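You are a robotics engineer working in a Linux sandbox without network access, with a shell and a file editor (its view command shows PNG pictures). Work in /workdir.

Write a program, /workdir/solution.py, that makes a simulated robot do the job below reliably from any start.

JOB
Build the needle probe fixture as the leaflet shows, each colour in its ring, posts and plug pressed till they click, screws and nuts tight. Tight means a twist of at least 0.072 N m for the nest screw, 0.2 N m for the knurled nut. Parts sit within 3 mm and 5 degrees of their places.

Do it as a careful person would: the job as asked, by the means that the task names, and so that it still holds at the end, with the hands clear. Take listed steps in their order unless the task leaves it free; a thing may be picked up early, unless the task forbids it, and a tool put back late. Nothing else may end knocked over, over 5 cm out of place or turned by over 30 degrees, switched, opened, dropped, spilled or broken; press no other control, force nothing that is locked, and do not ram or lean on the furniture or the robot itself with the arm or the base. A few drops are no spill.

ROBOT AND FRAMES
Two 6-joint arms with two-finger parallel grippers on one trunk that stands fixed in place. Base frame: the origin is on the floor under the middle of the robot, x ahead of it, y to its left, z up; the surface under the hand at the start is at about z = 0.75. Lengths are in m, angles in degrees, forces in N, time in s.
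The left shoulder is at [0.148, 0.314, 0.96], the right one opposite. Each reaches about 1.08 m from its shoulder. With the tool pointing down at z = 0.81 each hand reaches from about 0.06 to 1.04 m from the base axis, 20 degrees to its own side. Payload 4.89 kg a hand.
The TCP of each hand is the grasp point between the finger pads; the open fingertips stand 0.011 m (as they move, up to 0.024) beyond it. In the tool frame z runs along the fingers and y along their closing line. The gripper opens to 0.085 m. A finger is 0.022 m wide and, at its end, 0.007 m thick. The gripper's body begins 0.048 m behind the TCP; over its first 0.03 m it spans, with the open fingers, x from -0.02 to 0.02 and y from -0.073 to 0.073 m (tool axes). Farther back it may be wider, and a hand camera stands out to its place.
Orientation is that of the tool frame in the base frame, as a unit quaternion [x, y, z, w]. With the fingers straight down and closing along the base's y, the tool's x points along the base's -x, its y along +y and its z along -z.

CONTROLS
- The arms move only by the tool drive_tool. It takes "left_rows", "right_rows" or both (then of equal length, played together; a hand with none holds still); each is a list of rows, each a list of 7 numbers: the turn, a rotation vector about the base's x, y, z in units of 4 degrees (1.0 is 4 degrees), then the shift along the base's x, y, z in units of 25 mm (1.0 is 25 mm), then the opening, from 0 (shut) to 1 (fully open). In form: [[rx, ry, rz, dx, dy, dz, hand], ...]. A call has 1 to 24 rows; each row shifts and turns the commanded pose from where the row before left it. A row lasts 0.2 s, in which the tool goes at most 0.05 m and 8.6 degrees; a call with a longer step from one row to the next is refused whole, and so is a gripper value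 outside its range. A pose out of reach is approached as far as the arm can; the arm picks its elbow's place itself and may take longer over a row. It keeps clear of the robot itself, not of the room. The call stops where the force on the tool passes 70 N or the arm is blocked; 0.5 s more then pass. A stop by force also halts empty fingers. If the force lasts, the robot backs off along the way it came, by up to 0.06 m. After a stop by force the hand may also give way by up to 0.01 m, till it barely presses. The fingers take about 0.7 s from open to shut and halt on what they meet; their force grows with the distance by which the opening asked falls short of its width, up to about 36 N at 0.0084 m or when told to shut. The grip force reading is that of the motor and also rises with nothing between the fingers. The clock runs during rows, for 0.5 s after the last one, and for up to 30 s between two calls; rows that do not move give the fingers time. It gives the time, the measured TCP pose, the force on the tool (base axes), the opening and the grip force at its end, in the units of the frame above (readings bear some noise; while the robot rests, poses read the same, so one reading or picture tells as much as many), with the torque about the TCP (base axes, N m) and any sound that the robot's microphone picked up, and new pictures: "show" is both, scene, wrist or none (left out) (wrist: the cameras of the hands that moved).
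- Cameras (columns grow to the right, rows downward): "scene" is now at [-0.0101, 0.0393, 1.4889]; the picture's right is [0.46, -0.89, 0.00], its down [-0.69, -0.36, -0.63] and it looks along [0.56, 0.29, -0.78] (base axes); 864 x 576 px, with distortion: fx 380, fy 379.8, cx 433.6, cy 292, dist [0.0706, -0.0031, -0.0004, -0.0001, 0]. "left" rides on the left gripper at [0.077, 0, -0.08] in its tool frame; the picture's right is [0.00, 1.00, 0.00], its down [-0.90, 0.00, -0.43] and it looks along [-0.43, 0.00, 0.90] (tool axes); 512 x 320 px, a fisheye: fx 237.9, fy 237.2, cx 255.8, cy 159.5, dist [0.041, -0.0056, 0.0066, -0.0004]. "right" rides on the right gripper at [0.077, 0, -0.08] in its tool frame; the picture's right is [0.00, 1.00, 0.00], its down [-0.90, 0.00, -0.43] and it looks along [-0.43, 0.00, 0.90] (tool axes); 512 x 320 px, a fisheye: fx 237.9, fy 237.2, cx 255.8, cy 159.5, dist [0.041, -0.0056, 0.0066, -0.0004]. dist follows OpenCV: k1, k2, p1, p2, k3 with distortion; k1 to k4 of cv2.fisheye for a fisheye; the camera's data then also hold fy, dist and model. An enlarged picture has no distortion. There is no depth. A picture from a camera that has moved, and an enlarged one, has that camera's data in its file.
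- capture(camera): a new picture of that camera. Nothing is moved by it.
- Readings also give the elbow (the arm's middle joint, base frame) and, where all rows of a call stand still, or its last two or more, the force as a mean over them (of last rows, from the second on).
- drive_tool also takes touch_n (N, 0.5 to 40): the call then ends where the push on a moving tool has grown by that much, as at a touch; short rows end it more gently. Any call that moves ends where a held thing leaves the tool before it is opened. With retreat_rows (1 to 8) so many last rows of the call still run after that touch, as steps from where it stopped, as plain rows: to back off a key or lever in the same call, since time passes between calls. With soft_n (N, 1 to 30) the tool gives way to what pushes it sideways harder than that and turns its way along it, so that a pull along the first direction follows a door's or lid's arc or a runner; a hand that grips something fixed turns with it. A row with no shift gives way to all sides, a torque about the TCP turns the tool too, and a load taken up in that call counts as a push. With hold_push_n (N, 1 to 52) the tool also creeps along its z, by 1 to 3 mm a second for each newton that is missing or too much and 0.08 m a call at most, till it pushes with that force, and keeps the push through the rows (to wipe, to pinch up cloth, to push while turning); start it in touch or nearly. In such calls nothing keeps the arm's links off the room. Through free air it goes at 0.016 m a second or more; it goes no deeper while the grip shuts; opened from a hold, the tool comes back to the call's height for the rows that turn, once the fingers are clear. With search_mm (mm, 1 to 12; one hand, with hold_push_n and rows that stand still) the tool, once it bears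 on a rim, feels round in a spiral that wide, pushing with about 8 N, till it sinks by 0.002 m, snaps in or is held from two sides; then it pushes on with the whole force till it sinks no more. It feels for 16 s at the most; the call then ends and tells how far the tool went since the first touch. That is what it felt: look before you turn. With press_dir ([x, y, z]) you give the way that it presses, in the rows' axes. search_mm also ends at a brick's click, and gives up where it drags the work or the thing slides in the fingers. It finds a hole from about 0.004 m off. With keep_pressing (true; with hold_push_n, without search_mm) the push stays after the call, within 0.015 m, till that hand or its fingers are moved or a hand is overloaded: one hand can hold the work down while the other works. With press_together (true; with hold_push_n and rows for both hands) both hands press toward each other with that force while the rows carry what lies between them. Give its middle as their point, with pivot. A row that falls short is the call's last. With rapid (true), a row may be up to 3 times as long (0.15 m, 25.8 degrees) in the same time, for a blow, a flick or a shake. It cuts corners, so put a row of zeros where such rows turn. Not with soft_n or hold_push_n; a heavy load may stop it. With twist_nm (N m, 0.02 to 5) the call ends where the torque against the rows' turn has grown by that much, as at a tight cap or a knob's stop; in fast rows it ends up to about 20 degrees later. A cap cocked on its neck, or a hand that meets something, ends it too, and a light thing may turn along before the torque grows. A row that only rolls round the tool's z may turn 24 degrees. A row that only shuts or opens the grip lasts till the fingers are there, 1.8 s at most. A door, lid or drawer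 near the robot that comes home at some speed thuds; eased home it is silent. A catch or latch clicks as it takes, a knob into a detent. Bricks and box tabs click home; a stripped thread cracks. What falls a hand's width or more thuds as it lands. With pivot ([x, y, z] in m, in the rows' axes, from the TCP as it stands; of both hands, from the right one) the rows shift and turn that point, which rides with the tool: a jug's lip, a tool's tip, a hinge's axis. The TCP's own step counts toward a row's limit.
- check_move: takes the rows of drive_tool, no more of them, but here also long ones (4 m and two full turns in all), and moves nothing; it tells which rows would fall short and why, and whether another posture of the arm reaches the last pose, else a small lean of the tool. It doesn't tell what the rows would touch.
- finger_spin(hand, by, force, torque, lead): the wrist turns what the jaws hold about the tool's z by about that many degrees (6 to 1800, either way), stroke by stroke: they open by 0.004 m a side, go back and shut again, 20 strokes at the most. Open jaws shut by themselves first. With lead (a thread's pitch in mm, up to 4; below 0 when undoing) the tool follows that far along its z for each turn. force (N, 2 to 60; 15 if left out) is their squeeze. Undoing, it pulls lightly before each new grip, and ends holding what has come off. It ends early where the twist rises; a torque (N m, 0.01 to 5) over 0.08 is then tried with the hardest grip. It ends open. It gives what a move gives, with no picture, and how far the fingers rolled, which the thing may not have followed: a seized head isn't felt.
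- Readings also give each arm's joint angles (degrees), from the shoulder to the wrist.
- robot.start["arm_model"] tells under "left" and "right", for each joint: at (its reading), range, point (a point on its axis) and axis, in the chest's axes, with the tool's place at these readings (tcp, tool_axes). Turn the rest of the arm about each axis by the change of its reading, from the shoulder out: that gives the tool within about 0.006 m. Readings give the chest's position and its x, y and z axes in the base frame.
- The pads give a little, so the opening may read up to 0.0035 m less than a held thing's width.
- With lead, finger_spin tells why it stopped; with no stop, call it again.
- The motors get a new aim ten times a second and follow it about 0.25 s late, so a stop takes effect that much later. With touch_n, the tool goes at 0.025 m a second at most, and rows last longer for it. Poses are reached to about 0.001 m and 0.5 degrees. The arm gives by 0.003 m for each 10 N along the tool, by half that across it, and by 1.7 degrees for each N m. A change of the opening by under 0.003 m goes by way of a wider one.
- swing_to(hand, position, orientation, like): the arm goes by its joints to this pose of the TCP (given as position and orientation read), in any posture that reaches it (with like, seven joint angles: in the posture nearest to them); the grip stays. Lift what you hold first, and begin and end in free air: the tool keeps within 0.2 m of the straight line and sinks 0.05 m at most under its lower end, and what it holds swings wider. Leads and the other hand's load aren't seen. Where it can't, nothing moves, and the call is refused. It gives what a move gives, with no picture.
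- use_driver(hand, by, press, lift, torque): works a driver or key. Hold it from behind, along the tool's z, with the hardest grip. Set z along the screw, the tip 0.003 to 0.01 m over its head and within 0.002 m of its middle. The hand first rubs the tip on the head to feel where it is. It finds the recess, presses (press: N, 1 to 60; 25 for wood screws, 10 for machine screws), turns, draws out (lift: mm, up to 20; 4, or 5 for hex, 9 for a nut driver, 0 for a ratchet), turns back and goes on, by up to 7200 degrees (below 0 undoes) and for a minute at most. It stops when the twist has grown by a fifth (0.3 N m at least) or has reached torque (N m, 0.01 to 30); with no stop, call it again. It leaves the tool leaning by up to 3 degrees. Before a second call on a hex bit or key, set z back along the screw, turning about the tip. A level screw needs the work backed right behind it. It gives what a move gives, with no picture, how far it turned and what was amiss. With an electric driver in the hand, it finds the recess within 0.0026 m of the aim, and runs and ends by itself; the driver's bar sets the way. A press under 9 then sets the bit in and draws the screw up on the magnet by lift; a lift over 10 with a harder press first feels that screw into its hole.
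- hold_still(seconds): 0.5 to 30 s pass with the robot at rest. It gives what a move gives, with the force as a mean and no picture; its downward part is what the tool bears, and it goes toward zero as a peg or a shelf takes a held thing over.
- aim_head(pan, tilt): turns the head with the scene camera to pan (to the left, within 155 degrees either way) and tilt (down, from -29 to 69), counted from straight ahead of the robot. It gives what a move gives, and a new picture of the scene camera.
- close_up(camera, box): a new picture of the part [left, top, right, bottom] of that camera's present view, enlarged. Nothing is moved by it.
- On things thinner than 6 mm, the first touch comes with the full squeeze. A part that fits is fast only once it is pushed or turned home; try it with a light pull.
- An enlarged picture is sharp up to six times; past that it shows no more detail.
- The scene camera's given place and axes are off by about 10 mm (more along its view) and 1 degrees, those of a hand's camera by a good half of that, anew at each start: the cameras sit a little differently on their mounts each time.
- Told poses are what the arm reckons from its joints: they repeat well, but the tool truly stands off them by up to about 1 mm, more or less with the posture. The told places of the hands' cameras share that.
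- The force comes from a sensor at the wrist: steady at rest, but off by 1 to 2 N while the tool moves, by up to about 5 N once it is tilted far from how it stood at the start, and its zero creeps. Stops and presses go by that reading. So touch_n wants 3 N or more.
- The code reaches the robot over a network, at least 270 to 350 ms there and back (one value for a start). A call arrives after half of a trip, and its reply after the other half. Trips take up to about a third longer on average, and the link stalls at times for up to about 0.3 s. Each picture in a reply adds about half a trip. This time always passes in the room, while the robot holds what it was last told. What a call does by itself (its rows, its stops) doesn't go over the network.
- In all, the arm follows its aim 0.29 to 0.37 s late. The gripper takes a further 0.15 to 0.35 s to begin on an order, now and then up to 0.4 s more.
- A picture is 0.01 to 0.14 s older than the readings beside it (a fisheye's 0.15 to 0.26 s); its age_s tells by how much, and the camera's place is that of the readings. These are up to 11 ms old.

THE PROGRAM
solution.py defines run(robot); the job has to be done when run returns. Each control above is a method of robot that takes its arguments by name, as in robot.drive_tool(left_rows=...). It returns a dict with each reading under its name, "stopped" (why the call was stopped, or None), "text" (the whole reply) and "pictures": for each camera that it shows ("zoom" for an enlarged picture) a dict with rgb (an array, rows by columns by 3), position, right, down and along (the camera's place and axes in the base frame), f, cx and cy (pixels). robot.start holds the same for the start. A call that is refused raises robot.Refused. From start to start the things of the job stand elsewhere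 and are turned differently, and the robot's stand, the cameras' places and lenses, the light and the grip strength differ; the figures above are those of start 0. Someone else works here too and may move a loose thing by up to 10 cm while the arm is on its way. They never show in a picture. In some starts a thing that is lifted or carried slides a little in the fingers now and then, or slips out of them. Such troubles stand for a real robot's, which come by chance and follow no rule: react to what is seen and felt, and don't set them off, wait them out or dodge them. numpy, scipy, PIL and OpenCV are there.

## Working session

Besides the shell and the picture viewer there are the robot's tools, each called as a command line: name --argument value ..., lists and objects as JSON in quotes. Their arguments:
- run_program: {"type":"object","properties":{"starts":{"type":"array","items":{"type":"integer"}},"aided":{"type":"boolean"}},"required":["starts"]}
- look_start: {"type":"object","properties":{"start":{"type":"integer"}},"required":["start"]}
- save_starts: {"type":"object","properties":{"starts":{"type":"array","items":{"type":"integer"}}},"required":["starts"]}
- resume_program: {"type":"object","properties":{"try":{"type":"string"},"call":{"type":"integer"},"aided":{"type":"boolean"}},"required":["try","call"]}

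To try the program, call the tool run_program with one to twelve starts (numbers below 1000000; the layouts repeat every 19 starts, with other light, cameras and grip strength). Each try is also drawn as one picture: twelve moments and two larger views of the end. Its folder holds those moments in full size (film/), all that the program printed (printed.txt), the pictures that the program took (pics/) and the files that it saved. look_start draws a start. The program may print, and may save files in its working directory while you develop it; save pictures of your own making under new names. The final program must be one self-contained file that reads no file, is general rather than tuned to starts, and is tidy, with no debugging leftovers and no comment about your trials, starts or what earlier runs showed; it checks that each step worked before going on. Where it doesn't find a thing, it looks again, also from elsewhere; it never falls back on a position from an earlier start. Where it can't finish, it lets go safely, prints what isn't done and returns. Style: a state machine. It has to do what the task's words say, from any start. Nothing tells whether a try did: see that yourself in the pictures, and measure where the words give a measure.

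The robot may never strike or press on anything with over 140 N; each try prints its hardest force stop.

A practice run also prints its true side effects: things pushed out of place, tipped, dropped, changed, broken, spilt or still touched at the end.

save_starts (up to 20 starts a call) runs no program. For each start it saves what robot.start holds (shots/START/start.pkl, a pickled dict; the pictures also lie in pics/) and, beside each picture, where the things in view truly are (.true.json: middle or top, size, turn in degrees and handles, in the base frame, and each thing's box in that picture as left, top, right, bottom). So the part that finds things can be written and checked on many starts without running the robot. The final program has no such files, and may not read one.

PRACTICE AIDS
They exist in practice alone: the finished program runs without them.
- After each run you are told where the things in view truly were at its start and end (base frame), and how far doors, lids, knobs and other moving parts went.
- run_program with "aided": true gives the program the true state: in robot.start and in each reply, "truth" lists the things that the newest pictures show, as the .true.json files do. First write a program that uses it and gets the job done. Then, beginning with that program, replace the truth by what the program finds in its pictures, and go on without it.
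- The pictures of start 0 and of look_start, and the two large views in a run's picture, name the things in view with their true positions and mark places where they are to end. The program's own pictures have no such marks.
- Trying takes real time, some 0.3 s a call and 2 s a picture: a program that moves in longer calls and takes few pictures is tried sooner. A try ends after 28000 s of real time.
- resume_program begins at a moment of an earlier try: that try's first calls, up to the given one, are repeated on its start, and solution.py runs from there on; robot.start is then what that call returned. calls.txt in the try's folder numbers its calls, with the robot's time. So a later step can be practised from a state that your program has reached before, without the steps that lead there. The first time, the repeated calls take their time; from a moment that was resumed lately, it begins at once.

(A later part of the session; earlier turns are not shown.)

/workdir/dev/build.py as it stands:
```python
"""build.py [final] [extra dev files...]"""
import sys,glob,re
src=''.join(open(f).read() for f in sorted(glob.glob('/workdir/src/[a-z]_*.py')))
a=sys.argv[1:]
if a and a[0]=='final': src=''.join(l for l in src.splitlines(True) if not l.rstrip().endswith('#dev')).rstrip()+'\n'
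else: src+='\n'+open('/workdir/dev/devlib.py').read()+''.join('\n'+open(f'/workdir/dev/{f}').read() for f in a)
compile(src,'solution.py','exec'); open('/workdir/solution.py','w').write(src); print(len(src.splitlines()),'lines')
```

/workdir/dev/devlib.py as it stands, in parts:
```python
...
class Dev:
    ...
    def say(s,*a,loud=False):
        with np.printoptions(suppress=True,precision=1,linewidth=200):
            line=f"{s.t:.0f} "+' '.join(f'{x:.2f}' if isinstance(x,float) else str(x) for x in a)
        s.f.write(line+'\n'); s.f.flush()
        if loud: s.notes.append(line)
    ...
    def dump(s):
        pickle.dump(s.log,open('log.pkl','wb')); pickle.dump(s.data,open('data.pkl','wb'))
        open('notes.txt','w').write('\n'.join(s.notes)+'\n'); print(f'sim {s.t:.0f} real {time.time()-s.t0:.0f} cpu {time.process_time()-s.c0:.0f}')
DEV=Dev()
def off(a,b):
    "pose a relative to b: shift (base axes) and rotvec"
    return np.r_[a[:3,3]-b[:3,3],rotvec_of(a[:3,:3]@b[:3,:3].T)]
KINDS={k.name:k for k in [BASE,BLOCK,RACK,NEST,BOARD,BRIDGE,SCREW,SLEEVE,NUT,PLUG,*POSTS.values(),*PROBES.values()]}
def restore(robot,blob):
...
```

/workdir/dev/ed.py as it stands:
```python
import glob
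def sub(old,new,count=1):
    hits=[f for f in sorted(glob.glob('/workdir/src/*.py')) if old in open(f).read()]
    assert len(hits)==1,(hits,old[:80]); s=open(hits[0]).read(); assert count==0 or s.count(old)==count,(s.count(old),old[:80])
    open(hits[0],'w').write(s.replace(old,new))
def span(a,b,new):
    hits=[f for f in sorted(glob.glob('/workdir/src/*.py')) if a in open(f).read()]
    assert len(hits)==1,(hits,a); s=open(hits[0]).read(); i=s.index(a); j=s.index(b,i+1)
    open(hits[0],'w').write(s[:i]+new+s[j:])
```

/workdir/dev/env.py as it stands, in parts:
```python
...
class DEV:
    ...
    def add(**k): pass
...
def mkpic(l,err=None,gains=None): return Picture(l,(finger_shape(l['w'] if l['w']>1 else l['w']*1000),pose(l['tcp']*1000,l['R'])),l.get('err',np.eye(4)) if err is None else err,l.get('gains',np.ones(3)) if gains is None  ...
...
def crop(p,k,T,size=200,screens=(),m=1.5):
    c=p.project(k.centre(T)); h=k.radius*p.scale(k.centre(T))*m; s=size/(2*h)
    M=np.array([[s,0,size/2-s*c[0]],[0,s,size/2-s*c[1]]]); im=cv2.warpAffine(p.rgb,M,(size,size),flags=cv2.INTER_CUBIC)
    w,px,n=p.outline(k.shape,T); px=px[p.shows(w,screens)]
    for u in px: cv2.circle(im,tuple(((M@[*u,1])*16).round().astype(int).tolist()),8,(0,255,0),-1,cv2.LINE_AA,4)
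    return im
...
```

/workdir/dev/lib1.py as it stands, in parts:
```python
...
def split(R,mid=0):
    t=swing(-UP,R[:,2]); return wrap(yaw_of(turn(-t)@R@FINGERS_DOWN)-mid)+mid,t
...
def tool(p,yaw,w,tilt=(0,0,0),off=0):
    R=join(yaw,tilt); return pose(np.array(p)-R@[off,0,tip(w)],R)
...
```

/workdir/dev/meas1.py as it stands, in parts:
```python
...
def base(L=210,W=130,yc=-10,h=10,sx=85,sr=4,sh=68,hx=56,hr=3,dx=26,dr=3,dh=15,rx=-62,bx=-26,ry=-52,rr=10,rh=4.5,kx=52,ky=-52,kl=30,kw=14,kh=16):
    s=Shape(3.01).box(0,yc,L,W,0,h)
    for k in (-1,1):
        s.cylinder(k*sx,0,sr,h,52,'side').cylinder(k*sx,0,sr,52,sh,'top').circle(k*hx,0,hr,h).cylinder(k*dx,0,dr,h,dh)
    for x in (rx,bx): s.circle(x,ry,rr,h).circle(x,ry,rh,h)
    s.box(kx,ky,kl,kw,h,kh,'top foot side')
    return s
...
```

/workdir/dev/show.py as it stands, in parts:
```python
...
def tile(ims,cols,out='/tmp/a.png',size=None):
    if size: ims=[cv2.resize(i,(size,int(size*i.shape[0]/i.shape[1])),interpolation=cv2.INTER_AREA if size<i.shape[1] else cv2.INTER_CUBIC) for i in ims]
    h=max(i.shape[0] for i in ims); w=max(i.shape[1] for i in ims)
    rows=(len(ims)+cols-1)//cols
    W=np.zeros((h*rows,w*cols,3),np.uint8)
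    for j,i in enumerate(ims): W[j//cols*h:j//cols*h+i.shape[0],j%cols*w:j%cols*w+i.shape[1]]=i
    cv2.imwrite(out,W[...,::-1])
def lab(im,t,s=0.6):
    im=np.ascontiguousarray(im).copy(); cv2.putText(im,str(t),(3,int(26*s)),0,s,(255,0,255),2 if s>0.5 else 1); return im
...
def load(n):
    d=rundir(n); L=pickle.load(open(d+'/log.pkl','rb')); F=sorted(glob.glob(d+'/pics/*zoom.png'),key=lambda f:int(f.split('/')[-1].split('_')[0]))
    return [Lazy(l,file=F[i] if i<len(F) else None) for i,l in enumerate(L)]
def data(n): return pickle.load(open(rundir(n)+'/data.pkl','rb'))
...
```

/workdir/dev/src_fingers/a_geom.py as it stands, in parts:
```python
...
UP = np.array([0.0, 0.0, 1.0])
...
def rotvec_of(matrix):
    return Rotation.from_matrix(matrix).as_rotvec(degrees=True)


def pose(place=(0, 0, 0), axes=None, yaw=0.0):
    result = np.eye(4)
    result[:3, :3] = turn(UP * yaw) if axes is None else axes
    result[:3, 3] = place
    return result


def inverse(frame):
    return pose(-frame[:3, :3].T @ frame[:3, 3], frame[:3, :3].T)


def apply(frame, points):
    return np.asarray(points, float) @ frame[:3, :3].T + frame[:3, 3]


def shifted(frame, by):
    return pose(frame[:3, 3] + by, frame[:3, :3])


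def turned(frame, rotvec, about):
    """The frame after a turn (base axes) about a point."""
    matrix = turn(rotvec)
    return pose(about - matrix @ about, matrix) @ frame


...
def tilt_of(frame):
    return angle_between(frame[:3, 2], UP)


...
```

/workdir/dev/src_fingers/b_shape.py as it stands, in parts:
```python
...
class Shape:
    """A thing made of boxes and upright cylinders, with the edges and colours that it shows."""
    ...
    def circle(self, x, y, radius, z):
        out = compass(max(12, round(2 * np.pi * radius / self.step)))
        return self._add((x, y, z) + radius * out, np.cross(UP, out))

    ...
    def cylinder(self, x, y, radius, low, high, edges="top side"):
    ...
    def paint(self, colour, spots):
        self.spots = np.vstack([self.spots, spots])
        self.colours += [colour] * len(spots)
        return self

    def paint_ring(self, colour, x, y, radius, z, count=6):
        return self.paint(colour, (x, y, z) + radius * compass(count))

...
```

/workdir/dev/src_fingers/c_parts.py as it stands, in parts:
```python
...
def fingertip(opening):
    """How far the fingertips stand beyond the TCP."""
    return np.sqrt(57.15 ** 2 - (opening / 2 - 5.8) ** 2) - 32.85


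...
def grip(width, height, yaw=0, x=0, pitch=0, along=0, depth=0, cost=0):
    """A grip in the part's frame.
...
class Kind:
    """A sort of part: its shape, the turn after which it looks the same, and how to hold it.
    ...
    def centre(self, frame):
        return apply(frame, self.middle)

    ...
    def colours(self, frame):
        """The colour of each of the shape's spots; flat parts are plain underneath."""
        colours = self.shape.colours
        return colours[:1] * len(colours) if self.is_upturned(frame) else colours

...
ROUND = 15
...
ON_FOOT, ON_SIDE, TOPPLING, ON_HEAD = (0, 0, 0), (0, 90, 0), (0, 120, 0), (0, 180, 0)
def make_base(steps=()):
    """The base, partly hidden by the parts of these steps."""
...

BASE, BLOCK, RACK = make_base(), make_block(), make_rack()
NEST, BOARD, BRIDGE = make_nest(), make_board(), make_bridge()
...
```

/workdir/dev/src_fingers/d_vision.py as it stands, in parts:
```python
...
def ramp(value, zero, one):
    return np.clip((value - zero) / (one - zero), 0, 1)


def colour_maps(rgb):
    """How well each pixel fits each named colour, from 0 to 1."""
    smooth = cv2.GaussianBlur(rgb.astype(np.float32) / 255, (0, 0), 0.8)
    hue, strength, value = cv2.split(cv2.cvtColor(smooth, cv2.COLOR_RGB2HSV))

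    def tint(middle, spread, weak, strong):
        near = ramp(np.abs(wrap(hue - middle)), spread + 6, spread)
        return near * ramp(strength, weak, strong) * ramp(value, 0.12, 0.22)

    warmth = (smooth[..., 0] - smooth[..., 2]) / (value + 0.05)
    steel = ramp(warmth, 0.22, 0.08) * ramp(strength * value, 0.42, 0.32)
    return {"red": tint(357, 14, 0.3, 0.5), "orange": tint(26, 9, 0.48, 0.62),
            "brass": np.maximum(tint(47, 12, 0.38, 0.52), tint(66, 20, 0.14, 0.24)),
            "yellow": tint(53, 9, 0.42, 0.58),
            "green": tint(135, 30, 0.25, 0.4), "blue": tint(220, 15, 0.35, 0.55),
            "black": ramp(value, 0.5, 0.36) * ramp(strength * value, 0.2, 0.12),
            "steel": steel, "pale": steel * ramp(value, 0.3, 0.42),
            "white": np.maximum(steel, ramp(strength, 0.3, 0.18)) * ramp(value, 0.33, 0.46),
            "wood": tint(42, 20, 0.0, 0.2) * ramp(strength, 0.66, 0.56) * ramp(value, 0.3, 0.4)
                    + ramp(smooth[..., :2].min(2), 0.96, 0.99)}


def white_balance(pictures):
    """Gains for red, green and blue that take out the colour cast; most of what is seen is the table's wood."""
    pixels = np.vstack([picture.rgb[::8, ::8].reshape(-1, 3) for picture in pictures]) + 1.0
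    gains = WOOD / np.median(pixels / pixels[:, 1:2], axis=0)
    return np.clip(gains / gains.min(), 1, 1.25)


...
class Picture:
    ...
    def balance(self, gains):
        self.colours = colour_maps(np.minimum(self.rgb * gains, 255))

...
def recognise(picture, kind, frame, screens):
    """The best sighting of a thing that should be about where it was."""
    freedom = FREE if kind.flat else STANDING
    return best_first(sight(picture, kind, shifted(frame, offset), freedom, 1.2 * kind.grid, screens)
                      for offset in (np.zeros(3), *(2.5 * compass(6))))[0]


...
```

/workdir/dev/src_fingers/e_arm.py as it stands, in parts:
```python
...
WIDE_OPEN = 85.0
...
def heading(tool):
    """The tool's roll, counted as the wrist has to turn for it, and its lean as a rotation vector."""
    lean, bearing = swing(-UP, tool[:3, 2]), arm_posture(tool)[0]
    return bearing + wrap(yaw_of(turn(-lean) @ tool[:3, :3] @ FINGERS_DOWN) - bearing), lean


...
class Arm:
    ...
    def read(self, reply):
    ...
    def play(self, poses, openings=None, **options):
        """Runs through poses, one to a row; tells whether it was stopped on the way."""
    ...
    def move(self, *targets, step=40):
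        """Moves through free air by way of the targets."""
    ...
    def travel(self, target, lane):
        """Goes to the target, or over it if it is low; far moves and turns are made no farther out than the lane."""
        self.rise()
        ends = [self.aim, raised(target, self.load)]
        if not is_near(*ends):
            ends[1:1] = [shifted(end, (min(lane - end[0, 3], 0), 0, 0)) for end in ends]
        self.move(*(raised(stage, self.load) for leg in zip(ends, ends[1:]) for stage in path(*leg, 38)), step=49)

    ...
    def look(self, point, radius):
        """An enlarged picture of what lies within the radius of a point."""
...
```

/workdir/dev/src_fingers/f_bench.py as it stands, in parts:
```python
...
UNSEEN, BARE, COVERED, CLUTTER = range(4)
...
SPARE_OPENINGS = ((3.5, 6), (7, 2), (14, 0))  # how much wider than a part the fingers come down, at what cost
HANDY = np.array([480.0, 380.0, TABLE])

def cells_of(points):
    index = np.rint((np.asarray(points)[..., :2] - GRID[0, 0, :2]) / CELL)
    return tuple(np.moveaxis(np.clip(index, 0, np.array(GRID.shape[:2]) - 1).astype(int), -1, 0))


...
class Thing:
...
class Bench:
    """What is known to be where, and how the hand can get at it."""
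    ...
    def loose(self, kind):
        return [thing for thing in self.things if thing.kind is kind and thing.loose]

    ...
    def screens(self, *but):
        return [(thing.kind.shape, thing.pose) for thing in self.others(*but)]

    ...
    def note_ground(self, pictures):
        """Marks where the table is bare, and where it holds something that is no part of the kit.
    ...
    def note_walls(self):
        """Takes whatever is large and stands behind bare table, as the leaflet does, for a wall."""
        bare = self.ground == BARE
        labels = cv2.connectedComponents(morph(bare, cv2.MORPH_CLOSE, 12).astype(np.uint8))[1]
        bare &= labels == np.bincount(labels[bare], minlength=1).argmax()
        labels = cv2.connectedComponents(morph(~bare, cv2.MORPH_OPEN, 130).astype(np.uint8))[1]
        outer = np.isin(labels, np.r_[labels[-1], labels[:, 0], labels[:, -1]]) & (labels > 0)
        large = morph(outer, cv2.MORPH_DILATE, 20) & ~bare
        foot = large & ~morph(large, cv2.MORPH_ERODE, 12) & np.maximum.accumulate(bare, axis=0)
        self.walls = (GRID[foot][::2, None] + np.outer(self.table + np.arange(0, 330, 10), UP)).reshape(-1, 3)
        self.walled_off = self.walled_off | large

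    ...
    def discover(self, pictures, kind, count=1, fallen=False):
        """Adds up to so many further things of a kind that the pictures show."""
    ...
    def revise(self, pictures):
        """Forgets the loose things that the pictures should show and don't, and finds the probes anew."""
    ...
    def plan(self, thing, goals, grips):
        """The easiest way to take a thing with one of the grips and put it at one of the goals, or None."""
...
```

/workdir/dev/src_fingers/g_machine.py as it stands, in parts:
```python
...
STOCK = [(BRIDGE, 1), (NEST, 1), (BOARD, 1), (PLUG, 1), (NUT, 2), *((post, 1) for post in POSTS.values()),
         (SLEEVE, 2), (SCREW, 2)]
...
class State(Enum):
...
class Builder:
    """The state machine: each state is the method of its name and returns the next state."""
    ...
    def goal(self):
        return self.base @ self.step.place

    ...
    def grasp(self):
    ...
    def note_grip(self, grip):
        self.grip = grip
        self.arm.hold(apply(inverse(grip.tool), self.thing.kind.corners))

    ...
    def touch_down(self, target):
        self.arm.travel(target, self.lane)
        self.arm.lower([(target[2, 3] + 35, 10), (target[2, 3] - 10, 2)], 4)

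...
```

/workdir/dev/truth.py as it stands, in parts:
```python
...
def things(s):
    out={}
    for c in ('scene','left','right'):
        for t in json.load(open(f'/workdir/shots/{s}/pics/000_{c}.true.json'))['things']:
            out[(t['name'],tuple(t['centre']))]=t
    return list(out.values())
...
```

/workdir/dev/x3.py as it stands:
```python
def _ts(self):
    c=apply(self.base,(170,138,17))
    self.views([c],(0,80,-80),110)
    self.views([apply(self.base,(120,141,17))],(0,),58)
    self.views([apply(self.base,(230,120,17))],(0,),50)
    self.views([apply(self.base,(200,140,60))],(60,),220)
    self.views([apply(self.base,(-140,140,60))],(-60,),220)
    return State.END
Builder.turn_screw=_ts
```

View /tmp/a.png

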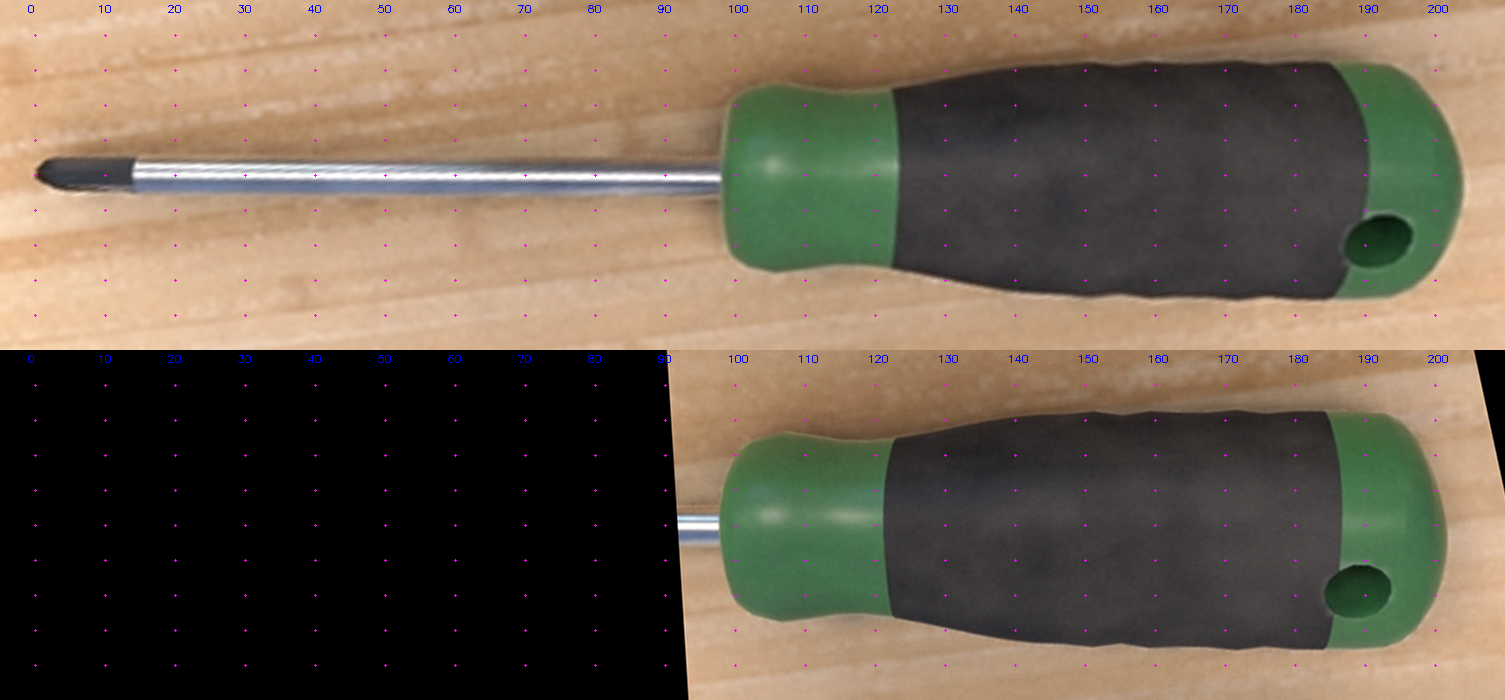

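```bash
cd /workdir/dev; cat > surveys.py <<'E'
from env import *
def surveys(all=False):
    seen=set()
    for d in sorted(glob.glob('/workdir/runs/0[1-9]*'))[::-1]:
        r=d.split('/')[-1].replace('start',''); lay=int(r.split('_')[1])%(10**6 if all else 19)
        if lay in seen: continue
        try: L=load(r); D=data(r); D['base']; assert L[7]['tag'].startswith('SURVEY')
        except Exception: continue
        seen.add(lay); P=[mkpic(L[i],D['err']) for i in range(8)]; g=white_balance(P)
        for p in P: p.balance(g)
        yield r,D,P
E
cat > t1.py <<'E'
from surveys import *
ims=[]
for r,D,P in surveys(True):
    b=Bench(); b.table=D['base'][2,3]; b.things.append(Thing(BASE,D['base'])); b.note_ground(P); b.note_walls()
    im=np.array([(60,60,60),(230,200,150),(0,150,0),(200,0,0)],np.uint8)[b.ground]
    im[b.walled_off]=im[b.walled_off]//2+np.array((0,0,110),np.uint8)
    im[cells_of(b.walls[b.walls[:,2]<b.table+1])]=255
    ims.append(lab(cv2.resize(im[::-1,::-1],None,fx=.9,fy=.9,interpolation=cv2.INTER_AREA),r,.45))
tile(ims,5)
E
python3 t1.py
```

```text
(no output)
```

View /tmp/a.png

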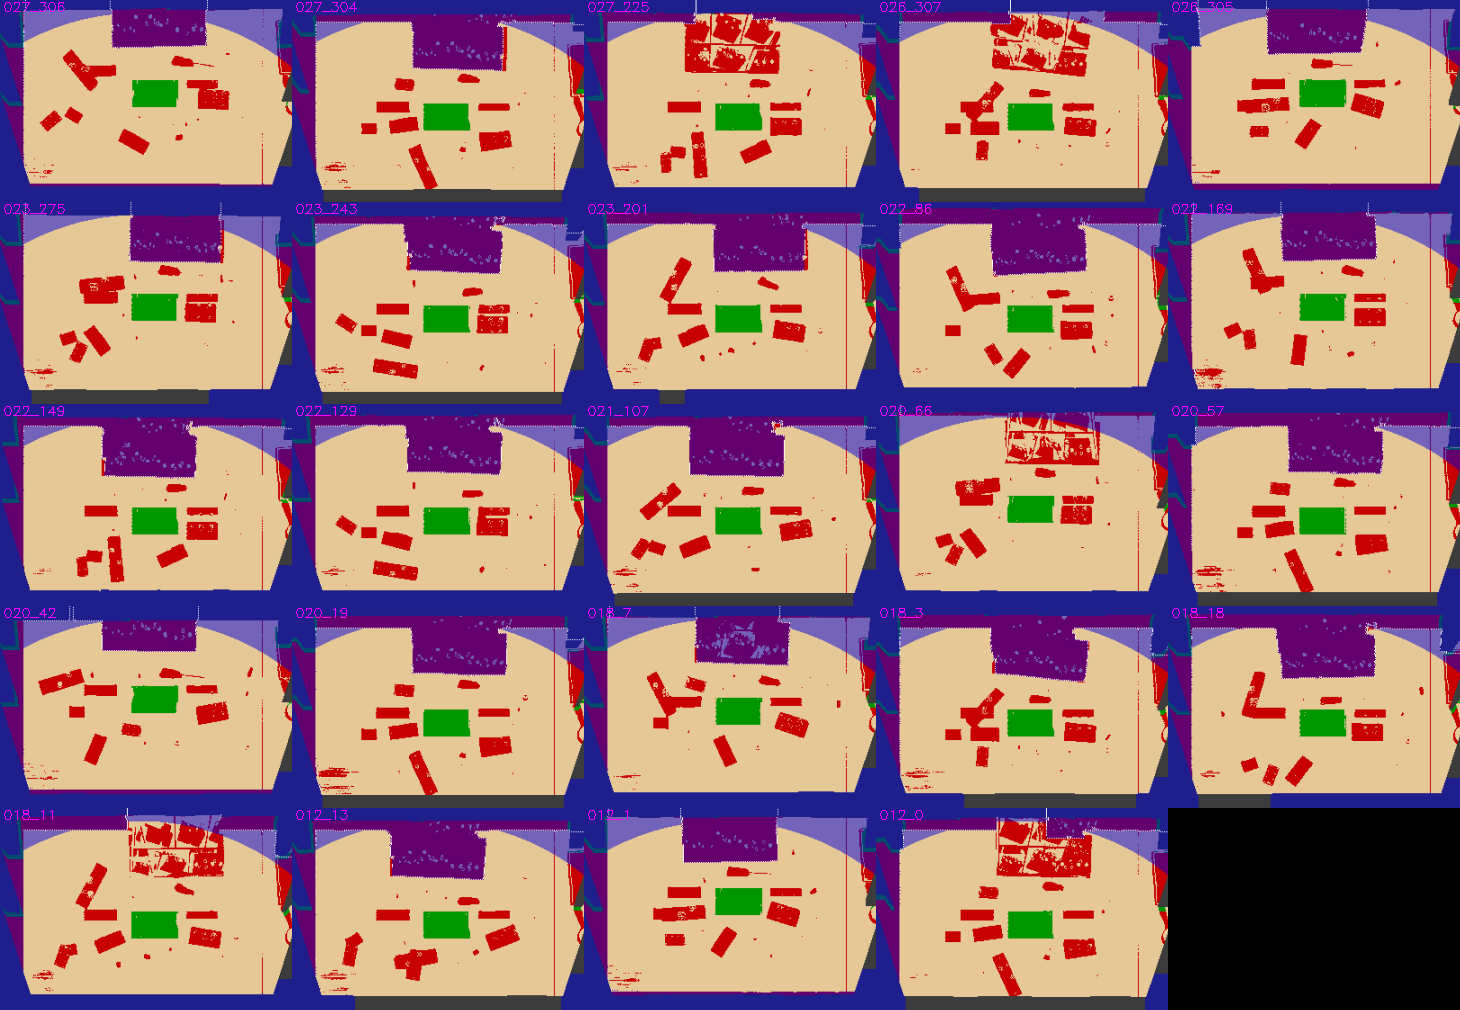

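```bash
cd /workdir/dev; cat > t2.py <<'E'
from surveys import *
ims=[]
for r,D,P in surveys(True):
    if r.split('_')[1] in ('225','307','66','11','0','7'):
        p=P[5]; im=np.minimum(p.rgb*white_balance(P),255).astype(np.uint8)
        ims+=[lab(cv2.resize(im,(240,240),interpolation=cv2.INTER_AREA),r,.45)]
        ims+=[cv2.resize(np.repeat((255*np.clip(p.colours['wood'],0,1)).astype(np.uint8)[...,None],3,2),(240,240),interpolation=cv2.INTER_AREA)]
        a=im[440:,200:400].reshape(-1,3); a=a[a.sum(1)>=np.percentile(a.sum(1),75)]; b=im[:60].reshape(-1,3);b=b[b.sum(1)>=np.percentile(b.sum(1),90)]
        print(r,white_balance(P),np.median(a,0),np.median(b,0),np.median(im.reshape(-1,3),0))
tile(ims,6)
E
python3 t2.py
```

```text
027_225 [1.04 1.   1.  ] [248. 246. 247.] [161. 168. 185.] [175. 158. 152.]
026_307 [1.04 1.01 1.  ] [255. 255. 255.] [185. 190. 204.] [181. 166. 163.]
020_66 [1.   1.   1.02] [255. 253. 253.] [235. 201. 165.] [183. 169. 155.]
018_7 [1.03 1.   1.  ] [239. 235. 236.] [201. 173. 145.] [173. 154. 146.]
018_11 [1.   1.03 1.08] [255. 255. 255.] [182. 183. 198.] [195. 173. 163.]
012_0 [1.02 1.   1.04] [253. 249. 251.] [223. 199. 177.] [204. 179. 160.]
```

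View /tmp/a.png

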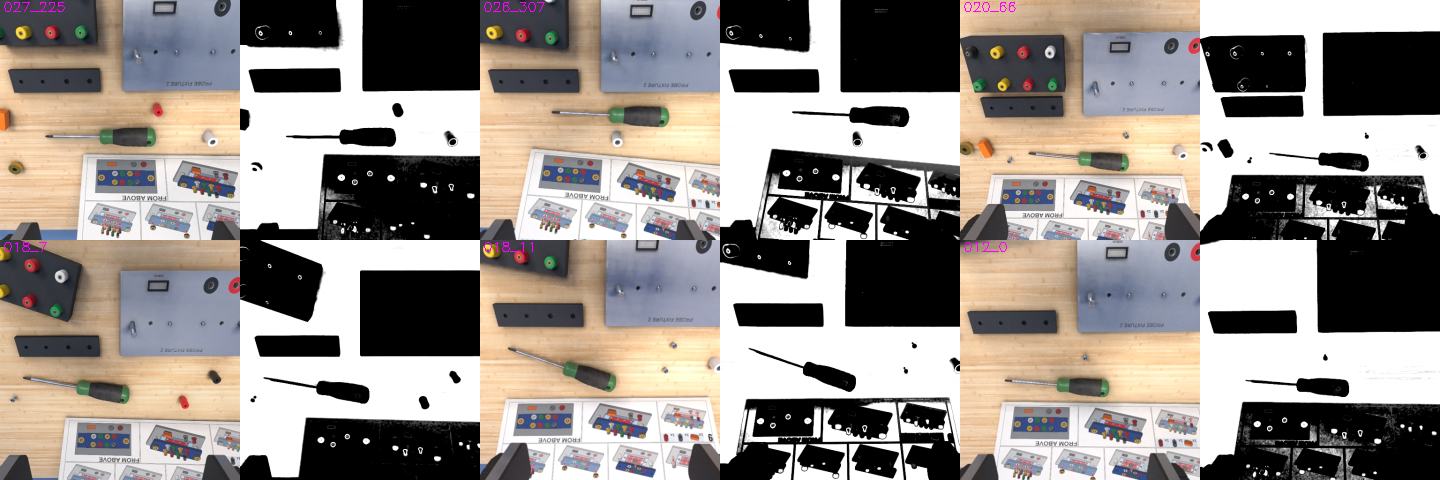

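```bash
cd /workdir/dev; cat > e1.py <<'E'
from ed import *
sub('''+ ramp(smooth[..., :2].min(2), 0.96, 0.99)}''','''+ ramp(smooth[..., :2].min(2), 0.96, 0.99) * ramp(strength, 0.03, 0.06)}''')
E
python3 e1.py; python3 t1.py
```

```text
(no output)
```

View /tmp/a.png

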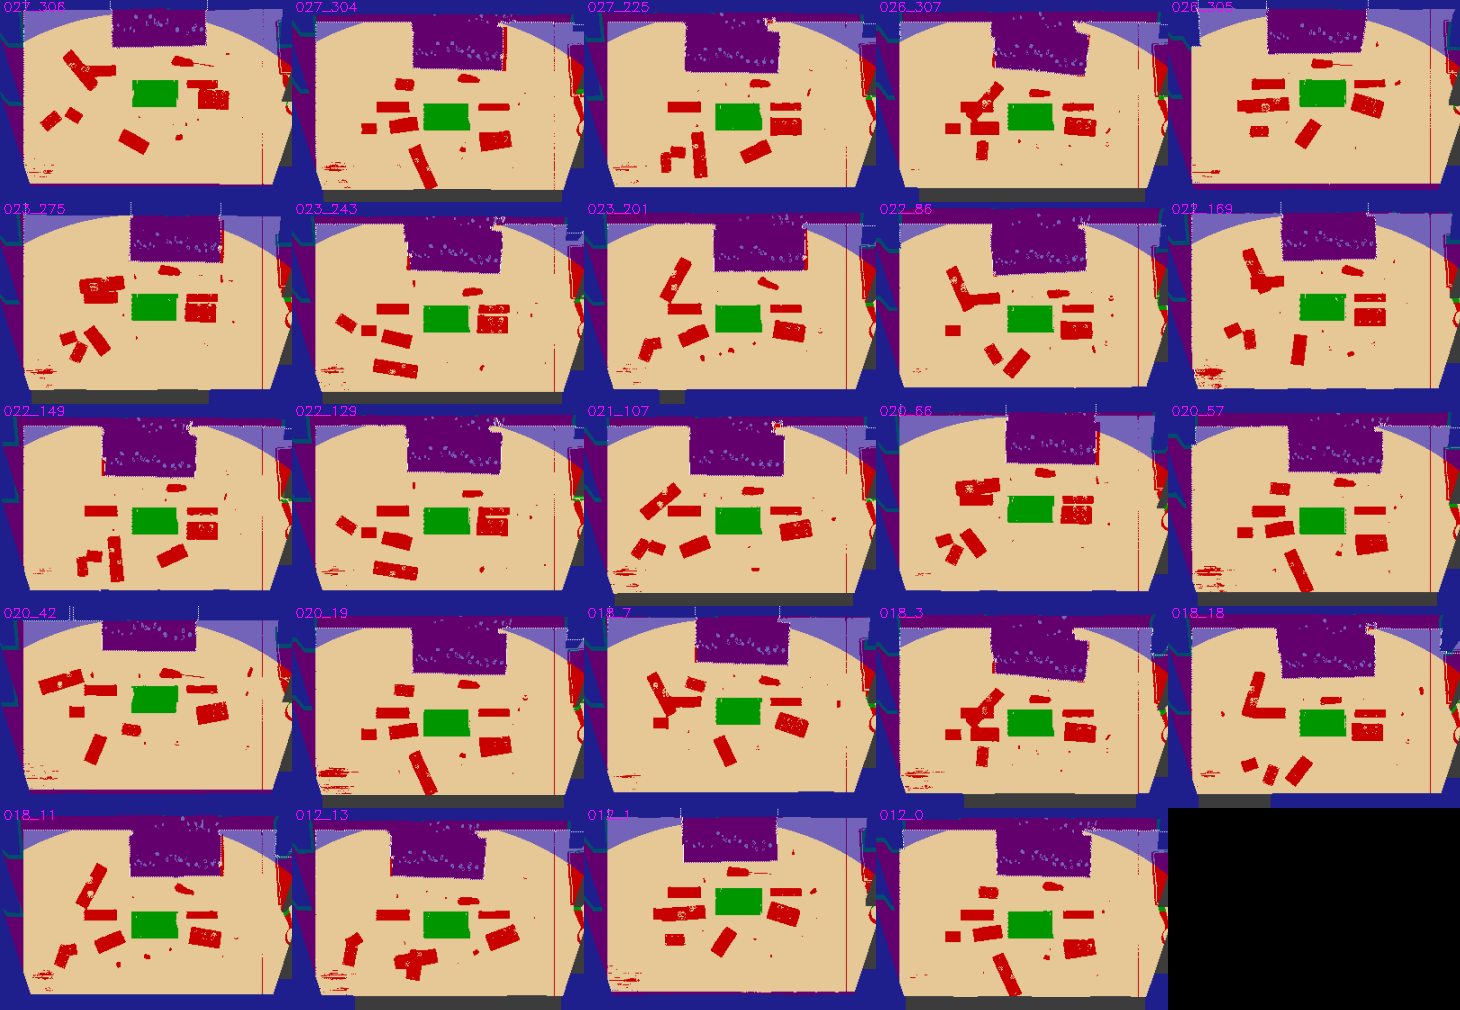

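```bash
cd /workdir/dev; cp ../src/*.py src_fingers/; cat > e1.py <<'E'
from ed import *
sub('''BASE, BLOCK, RACK = make_base()''','''def driver_grip(pitch, yaw=0, depth=10):
    return grip(33.6, 165, yaw, 0, pitch, 0, depth, cost=abs(yaw) / 10 + (10 - depth) / 2 - pitch / 6)


def make_driver():
    shape = Shape(2).cylinder(0, 0, 2.5, 3, 98, "side").cylinder(0, 0, 1, 0, 3, "foot").circle(0, 0, 2.5, 14)
    for radius, low, high, edges in ((10, 98, 102, "foot"), (13.2, 102, 110, "side"), (12.5, 110, 122, "top side"),
                                     (14.5, 126, 140, ""), (16.8, 140, 183, "top side"), (16.7, 183, 193, "side"),
                                     (10, 193, 201, "")):
        shape.cylinder(0, 0, radius, low, high, edges)
    shape.paint_ring("green", 0, 0, 7, 110).paint("black", [(0, 0, z) for z in range(132, 175, 8)])
    grips = [driver_grip(*values) for values in product((40, 50, 58), (0, 10, -10, 20, -20), (10, 7, 4))]
    return Kind("screwdriver", shape, ROUND, grips, [ON_SIDE], grid=4)


DRIVER = make_driver()
BASE, BLOCK, RACK = make_base()''')
sub('''np.outer(self.table + np.arange(0, 330, 10), UP)).reshape(-1, 3)''','''UP * self.table + np.outer(np.arange(0, 330, 8), WALL_SLOPE)).reshape(-1, 3)''')
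sub('''HANDY = np''','''WALL_SLOPE = (0.45, 0, 1)
HANDY = np''')
sub('''as the leaflet does, for a wall."""''','''as the leaflet does, for a wall that leans back."""''')
E
python3 e1.py; sed -i 's/\[BASE,BLOCK,RACK,/[DRIVER,BASE,BLOCK,RACK,/' env.py devlib.py
cat > t1.py <<'E'
from surveys import *
DEV.quiet=True
ims=[]; out={}
for r,D,P in surveys():
    b=Bench(); b.table=D['base'][2,3]; b.things.append(Thing(BASE,D['base'])); b.note_ground(P); b.note_walls(); b.revise(P)
    t0=time.time(); b.discover(P,DRIVER,fallen=True); t1=time.time()
    for k,c in STOCK: b.discover(P,k,c)
    b.ground[:]=UNSEEN; b.note_ground(P)
    if not b.loose(DRIVER): print(r,'none'); continue
    d=b.loose(DRIVER)[0]; t2=time.time(); pl=b.plan(d,[D['base']@pose((0,0,21))],DRIVER.grips)
    print(r,len(b.things),f'{t1-t0:.1f}s {time.time()-t2:.1f}s q{d.quality:.2f}',d.centre()-UP*b.table,f'{tilt_of(d.pose):.1f}',pl and (round(pl.cost,1),round(pl.grip.cost,1),pl.opening,round(heading(pl.tool)[0]),heading(pl.tool)[1],round(heading(pl.goal@pl.grip.tool)[0])))
    ims.append(crop(P[5],DRIVER,d.pose,300,m=1.05)[90:210])
    out[r]=dict(base=D['base'],bench={k:v for k,v in vars(b).items() if k not in('things','trails')},things=[(t.kind.name,t.pose) for t in b.things])
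pickle.dump(out,open('/tmp/stocks.pkl','wb'))
tile(ims,4)
E
time python3 t1.py
```

```text
Still running in the background as job /tmp/bash_jobs.1000/1bdd6752937a (pid 8924).
```

View /tmp/a.png

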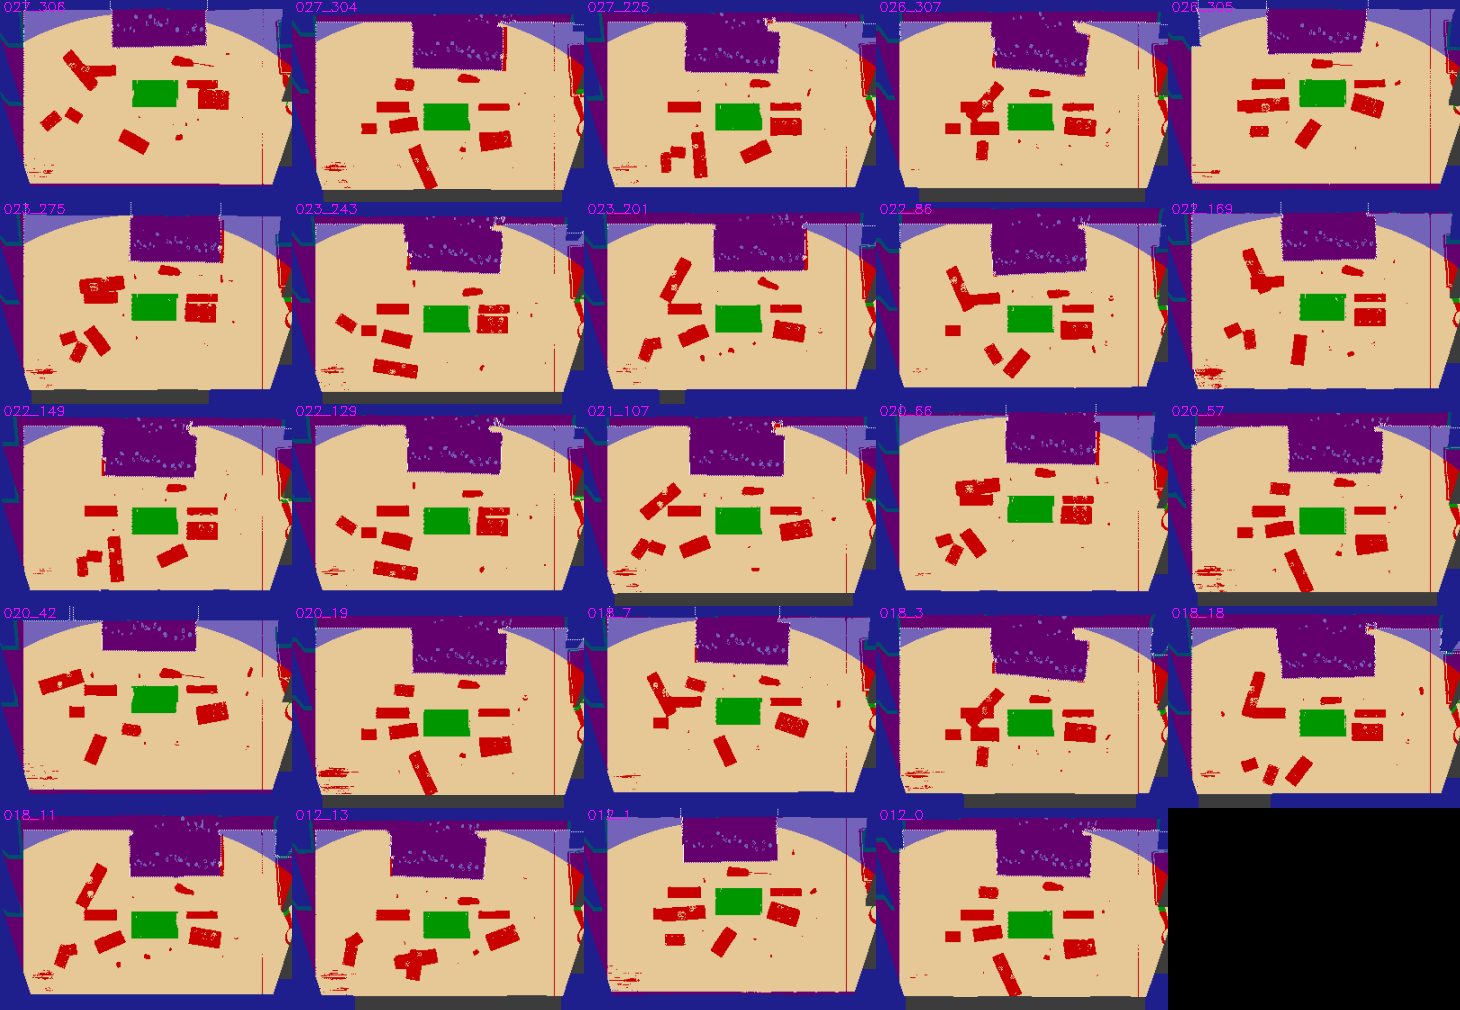

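```bash
cat /tmp/bash_jobs.1000/1bdd6752937a/std*; top -bn1 | head -12; which py-spy
```

```text
top - 23:26:55 up 12:14,  0 users,  load average: 1.09, 1.01, 0.69
Tasks: 83 total, 2 running, 81 sleep, 0 d-sleep, 0 stopped, 0 zombie
%Cpu(s): 51.2 us,  0.0 sy,  0.0 ni, 48.8 id,  0.0 wa,  0.0 hi,  0.0 si,  0.0 st 
MiB Mem :   3984.7 total,   3072.1 free,    724.5 used,    416.8 buff/cache     
MiB Swap:      0.0 total,      0.0 free,      0.0 used.   3260.2 avail Mem 

  PID USER      PR  NI    VIRT    RES    SHR S  %CPU  %MEM     TIME+ COMMAND
 8931 agent     20   0  932968 466188  57440 R  99.1  11.4  13:03.84 python3.13
 5476 root      20   0       0      0      0 I   5.0   0.0   1:11.21 kdamond.0
    1 root      10 -10   66968  14500  10128 S   0.0   0.4   2:33.23 process_a+
    2 root      20   0       0      0      0 S   0.0   0.0   0:00.01 kthreadd
    3 root      20   0       0      0      0 S   0.0   0.0   0:00.00 pool_work+
which: no py-spy in (/usr/local/sbin:/usr/local/bin:/usr/sbin:/usr/bin:/sbin:/bin)
```

```bash
sleep 45; kill -INT 8931; sleep 2; cat /tmp/bash_jobs.1000/1bdd6752937a/std* | cut -c1-200 | tail -40
```

```text
real	13m53.711s
user	13m46.502s
sys	0m0.443s
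027_306 24 10.0s 0.8s q0.56 [908.82 188.73  17.19] 90.3 (np.float64(9.7), 1.9, 47.6, 81, array([-31.91,   5.07,   0.  ]), 0)
027_304 24 8.1s 1.0s q0.60 [836.21 215.66  16.57] 89.6 (np.float64(13.8), 5.9, 47.6, 82, array([-32.4 ,  -5.98,   0.  ]), 5)
027_225 24 7.1s 0.9s q0.63 [818.91 217.91  16.73] 89.9 (np.float64(15.1), 4.9, 47.6, 89, array([-31.86,   0.37,   0.  ]), 0)
026_307 24 12.0s 1.5s q0.61 [775.81 273.26  15.1 ] 86.8 (np.float64(11.3), 4.2, 47.6, 93, array([-36.88,   8.73,   0.  ]), -5)
026_305 24 9.4s 1.1s q0.57 [895.73 314.47  20.85] 92.6 (np.float64(11.7), 4.4, 47.6, 83, array([-35.39,  -6.14,   0.  ]), 5)
023_275 24 9.0s 1.1s q0.44 [873.7  246.84  18.74] 89.7 (np.float64(11.7), 4.4, 47.6, 80, array([-32.69,  -4.73,   0.  ]), 5)
023_243 24 13.3s 1.1s q0.56 [788.96 195.72  18.  ] 90.9 (np.float64(8.7), 1.7, 47.6, 90, array([-40.9 ,   0.27,   0.  ]), 0)
023_201 24 11.1s 1.0s q0.59 [812.65 182.46  16.19] 88.8 (np.float64(13.1), 5.9, 47.6, 67, array([-32.17,   2.26,   0.  ]), 5)
022_86 24 13.8s 1.4s q0.65 [785.97 188.84  15.4 ] 87.4 (np.float64(9.6), 1.3, 47.6, 94, array([-47.26,  -2.94,   0.  ]), 0)
022_169 24 10.2s 0.9s q0.61 [873.34 180.61  16.17] 88.8 (np.float64(13.0), 5.9, 47.6, 74, array([-32.18,  -1.74,   0.  ]), 5)
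021_107 24 13.9s 1.3s q0.52 [801.7  251.32  16.75] 89.9 (np.float64(8.7), 1.7, 47.6, 89, array([-39.91,   0.42,   0.  ]), 0)
020_42 24 5.6s 0.9s q0.39 [880.35 240.57  18.04] 90.2 (np.float64(8.7), 1.3, 47.6, 84, array([-49.93,   5.17,   0.  ]), 0)
018_7 24 11.5s 1.0s q0.58 [848.93 176.02  15.34] 87.2 (np.float64(8.4), 1.7, 47.6, 81, array([-36.75,   6.05,   0.  ]), 0)
018_18 24 10.9s 1.3s q0.59 [771.04 275.73  16.59] 89.6 (np.float64(13.4), 4.9, 47.6, 90, array([-31.61,  -0.07,   0.  ]), 0)
012_13 24 9.3s 1.3s q0.53 [776.14 214.39  19.35] 91.8 (np.float64(11.5), 1.3, 40.6, 87, array([-51.77,   2.67,   0.  ]), 0)bash: kill: (8931) - No such process
```

```bash
cd /workdir/dev
python3 - <<'E'
import pickle
T=[t for n,t in pickle.load(open('/tmp/stocks.pkl','rb'))['027_306']['things'] if n=='screwdriver'][0]
open('x3.py','w').write(f"T0=np.array({T.tolist()})\n"+'''
def _ts(self):
    arm,bench=self.arm,self.bench
    bench.walls[:,0]+=(bench.walls[:,2]-bench.table)*.45
    d=self.thing=Thing(DRIVER,T0); bench.things.append(d)
    stand=self.base@pose((0,0,20.5))
    self.plan=bench.plan(d,[stand],[driver_grip(50)])
    arm.opening=WIDE_OPEN; arm.travel(self.plan.tool,self.lane)
    p=arm.look(d.centre(),120); s=recognise(p,DRIVER,d.pose,bench.screens(d)); DEV.add(kind='screwdriver',guess=d.pose,pose=s.pose,q=s.quality)
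    DEV.say('seen',s.quality,off(s.pose,d.pose),loud=True)
    DEV.say(self.grasp(),arm.width,loud=True)
    def shot(t):
        e=arm.tool@inverse(self.grip.tool); DEV.tag=t
        arm.look(apply(e,(0,0,70)),85); DEV.add(kind='screwdriver',guess=e,pose=e,q=0)
    shot('lifted')
    target=self.plan.goal@self.grip.tool
    self.touch_down(target); DEV.say('touch',arm.tool[2,3]-target[2,3],loud=True); shot('touch')
    def swivel(pitch):
        start=arm.aim; pad=apply(start,(0,0,fingertip(33.6)-10)); g=driver_grip(pitch)
        r=rotvec_of((self.plan.goal@g.tool)[:3,:3]@start[:3,:3].T)
        arm.play([shifted(turned(start,r*f,pad),-UP*(1+5*f)) for f in np.linspace(0,1,16)])
        DEV.say('swivel',arm.width,arm.stop,loud=True)
        self.note_grip(g._replace(tool=inverse(self.plan.goal)@arm.tool)); shot('swivelled')
        arm.move(shifted(arm.aim,UP*15),step=5); shot('up')
    swivel(0)
    head=self.goal[:3,3]+UP*19
    arm.move(shifted(self.plan.goal,head+UP*6-stand[:3,3])@self.grip.tool,step=10); shot('over')
    for i in range(3):
        r=self.robot.use_driver(hand='left',by=2400,press=10,torque=0.16); arm.read(r); arm.aim=arm.tool
        DEV.say('driver',arm.tool[:3,3],*heading(arm.tool),[l for l in r['text'].split('\\n') if not l.startswith(('left_','right_','chest','head'))],loud=True)
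        shot('driven')
        if arm.stop: break
    return State.END
Builder.turn_screw=_ts
Builder.finish=lambda s: None
''')
E
python3 build.py x3.py _res.py
```

```text
2058 lines
```

resume_program --try "026_start306" --call 62 --aided true

```text
start 306: the program ran to its end; ended at 761 s after 252 calls; force stops 0; side effects: none; picture: runs/029_start306/film.png
truly, at the start (base frame, m): board nest middle [0.564, 0.444, 0.756], turned -119.0 degrees; target board middle [0.659, 0.811, 0.758], turned 131.0 degrees; probe bridge middle [0.872, 0.675, 0.766], turned 38.0 degrees; red needle probe middle [0.767, 0.108, 0.783], turned -92.0 degrees; yellow needle probe middle [0.724, 0.074, 0.783], turned -92.0 degrees; green needle probe middle [0.764, 0.036, 0.783], turned -92.0 degrees; white needle probe middle [0.726, 0.146, 0.783], turned -92.0 degrees; black needle probe middle [0.722, 0.038, 0.783], turned -92.0 degrees; green needle probe middle [0.768, 0.144, 0.783], turned -92.0 degrees; red needle probe middle [0.725, 0.11, 0.783], turned -92.0 degrees; yellow needle probe middle [0.766, 0.072, 0.783], turned -92.0 degrees; spacer sleeve middle [0.643, 0.212, 0.765], turned -111.0 degrees; spacer sleeve middle [0.644, 0.272, 0.765], turned 74.0 degrees; nest screw middle [0.65, 0.013, 0.758], turned 50.0 degrees; knurled nut middle [0.961, 0.027, 0.757], turned -123.0 degrees; knurled nut middle [0.677, -0.038, 0.757], turned -128.0 degrees
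truly, at the end (base frame, m): board nest middle [0.778, 0.367, 0.769], turned -88.0 degrees; target board middle [0.659, 0.811, 0.758], turned 131.0 degrees; probe bridge middle [0.872, 0.675, 0.766], turned 38.0 degrees; red needle probe middle [0.767, 0.108, 0.783], turned -92.0 degrees; yellow needle probe middle [0.724, 0.074, 0.783], turned -92.0 degrees; green needle probe middle [0.764, 0.036, 0.783], turned -92.0 degrees; white needle probe middle [0.726, 0.146, 0.783], turned -92.0 degrees; black needle probe middle [0.722, 0.038, 0.783], turned -92.0 degrees; green needle probe middle [0.768, 0.144, 0.783], turned -92.0 degrees; red needle probe middle [0.725, 0.11, 0.783], turned -92.0 degrees; yellow needle probe middle [0.766, 0.072, 0.783], turned -92.0 degrees; spacer sleeve middle [0.643, 0.212, 0.765], turned -111.0 degrees; spacer sleeve middle [0.644, 0.272, 0.765], turned 74.0 degrees; nest screw middle [0.776, 0.423, 0.77], turned 145.0 degrees; nest screw middle [0.776, 0.399, 0.773], turned 94.0 degrees; knurled nut middle [0.961, 0.027, 0.757], turned -123.0 degrees
sim 760 real 636 cpu 32
```

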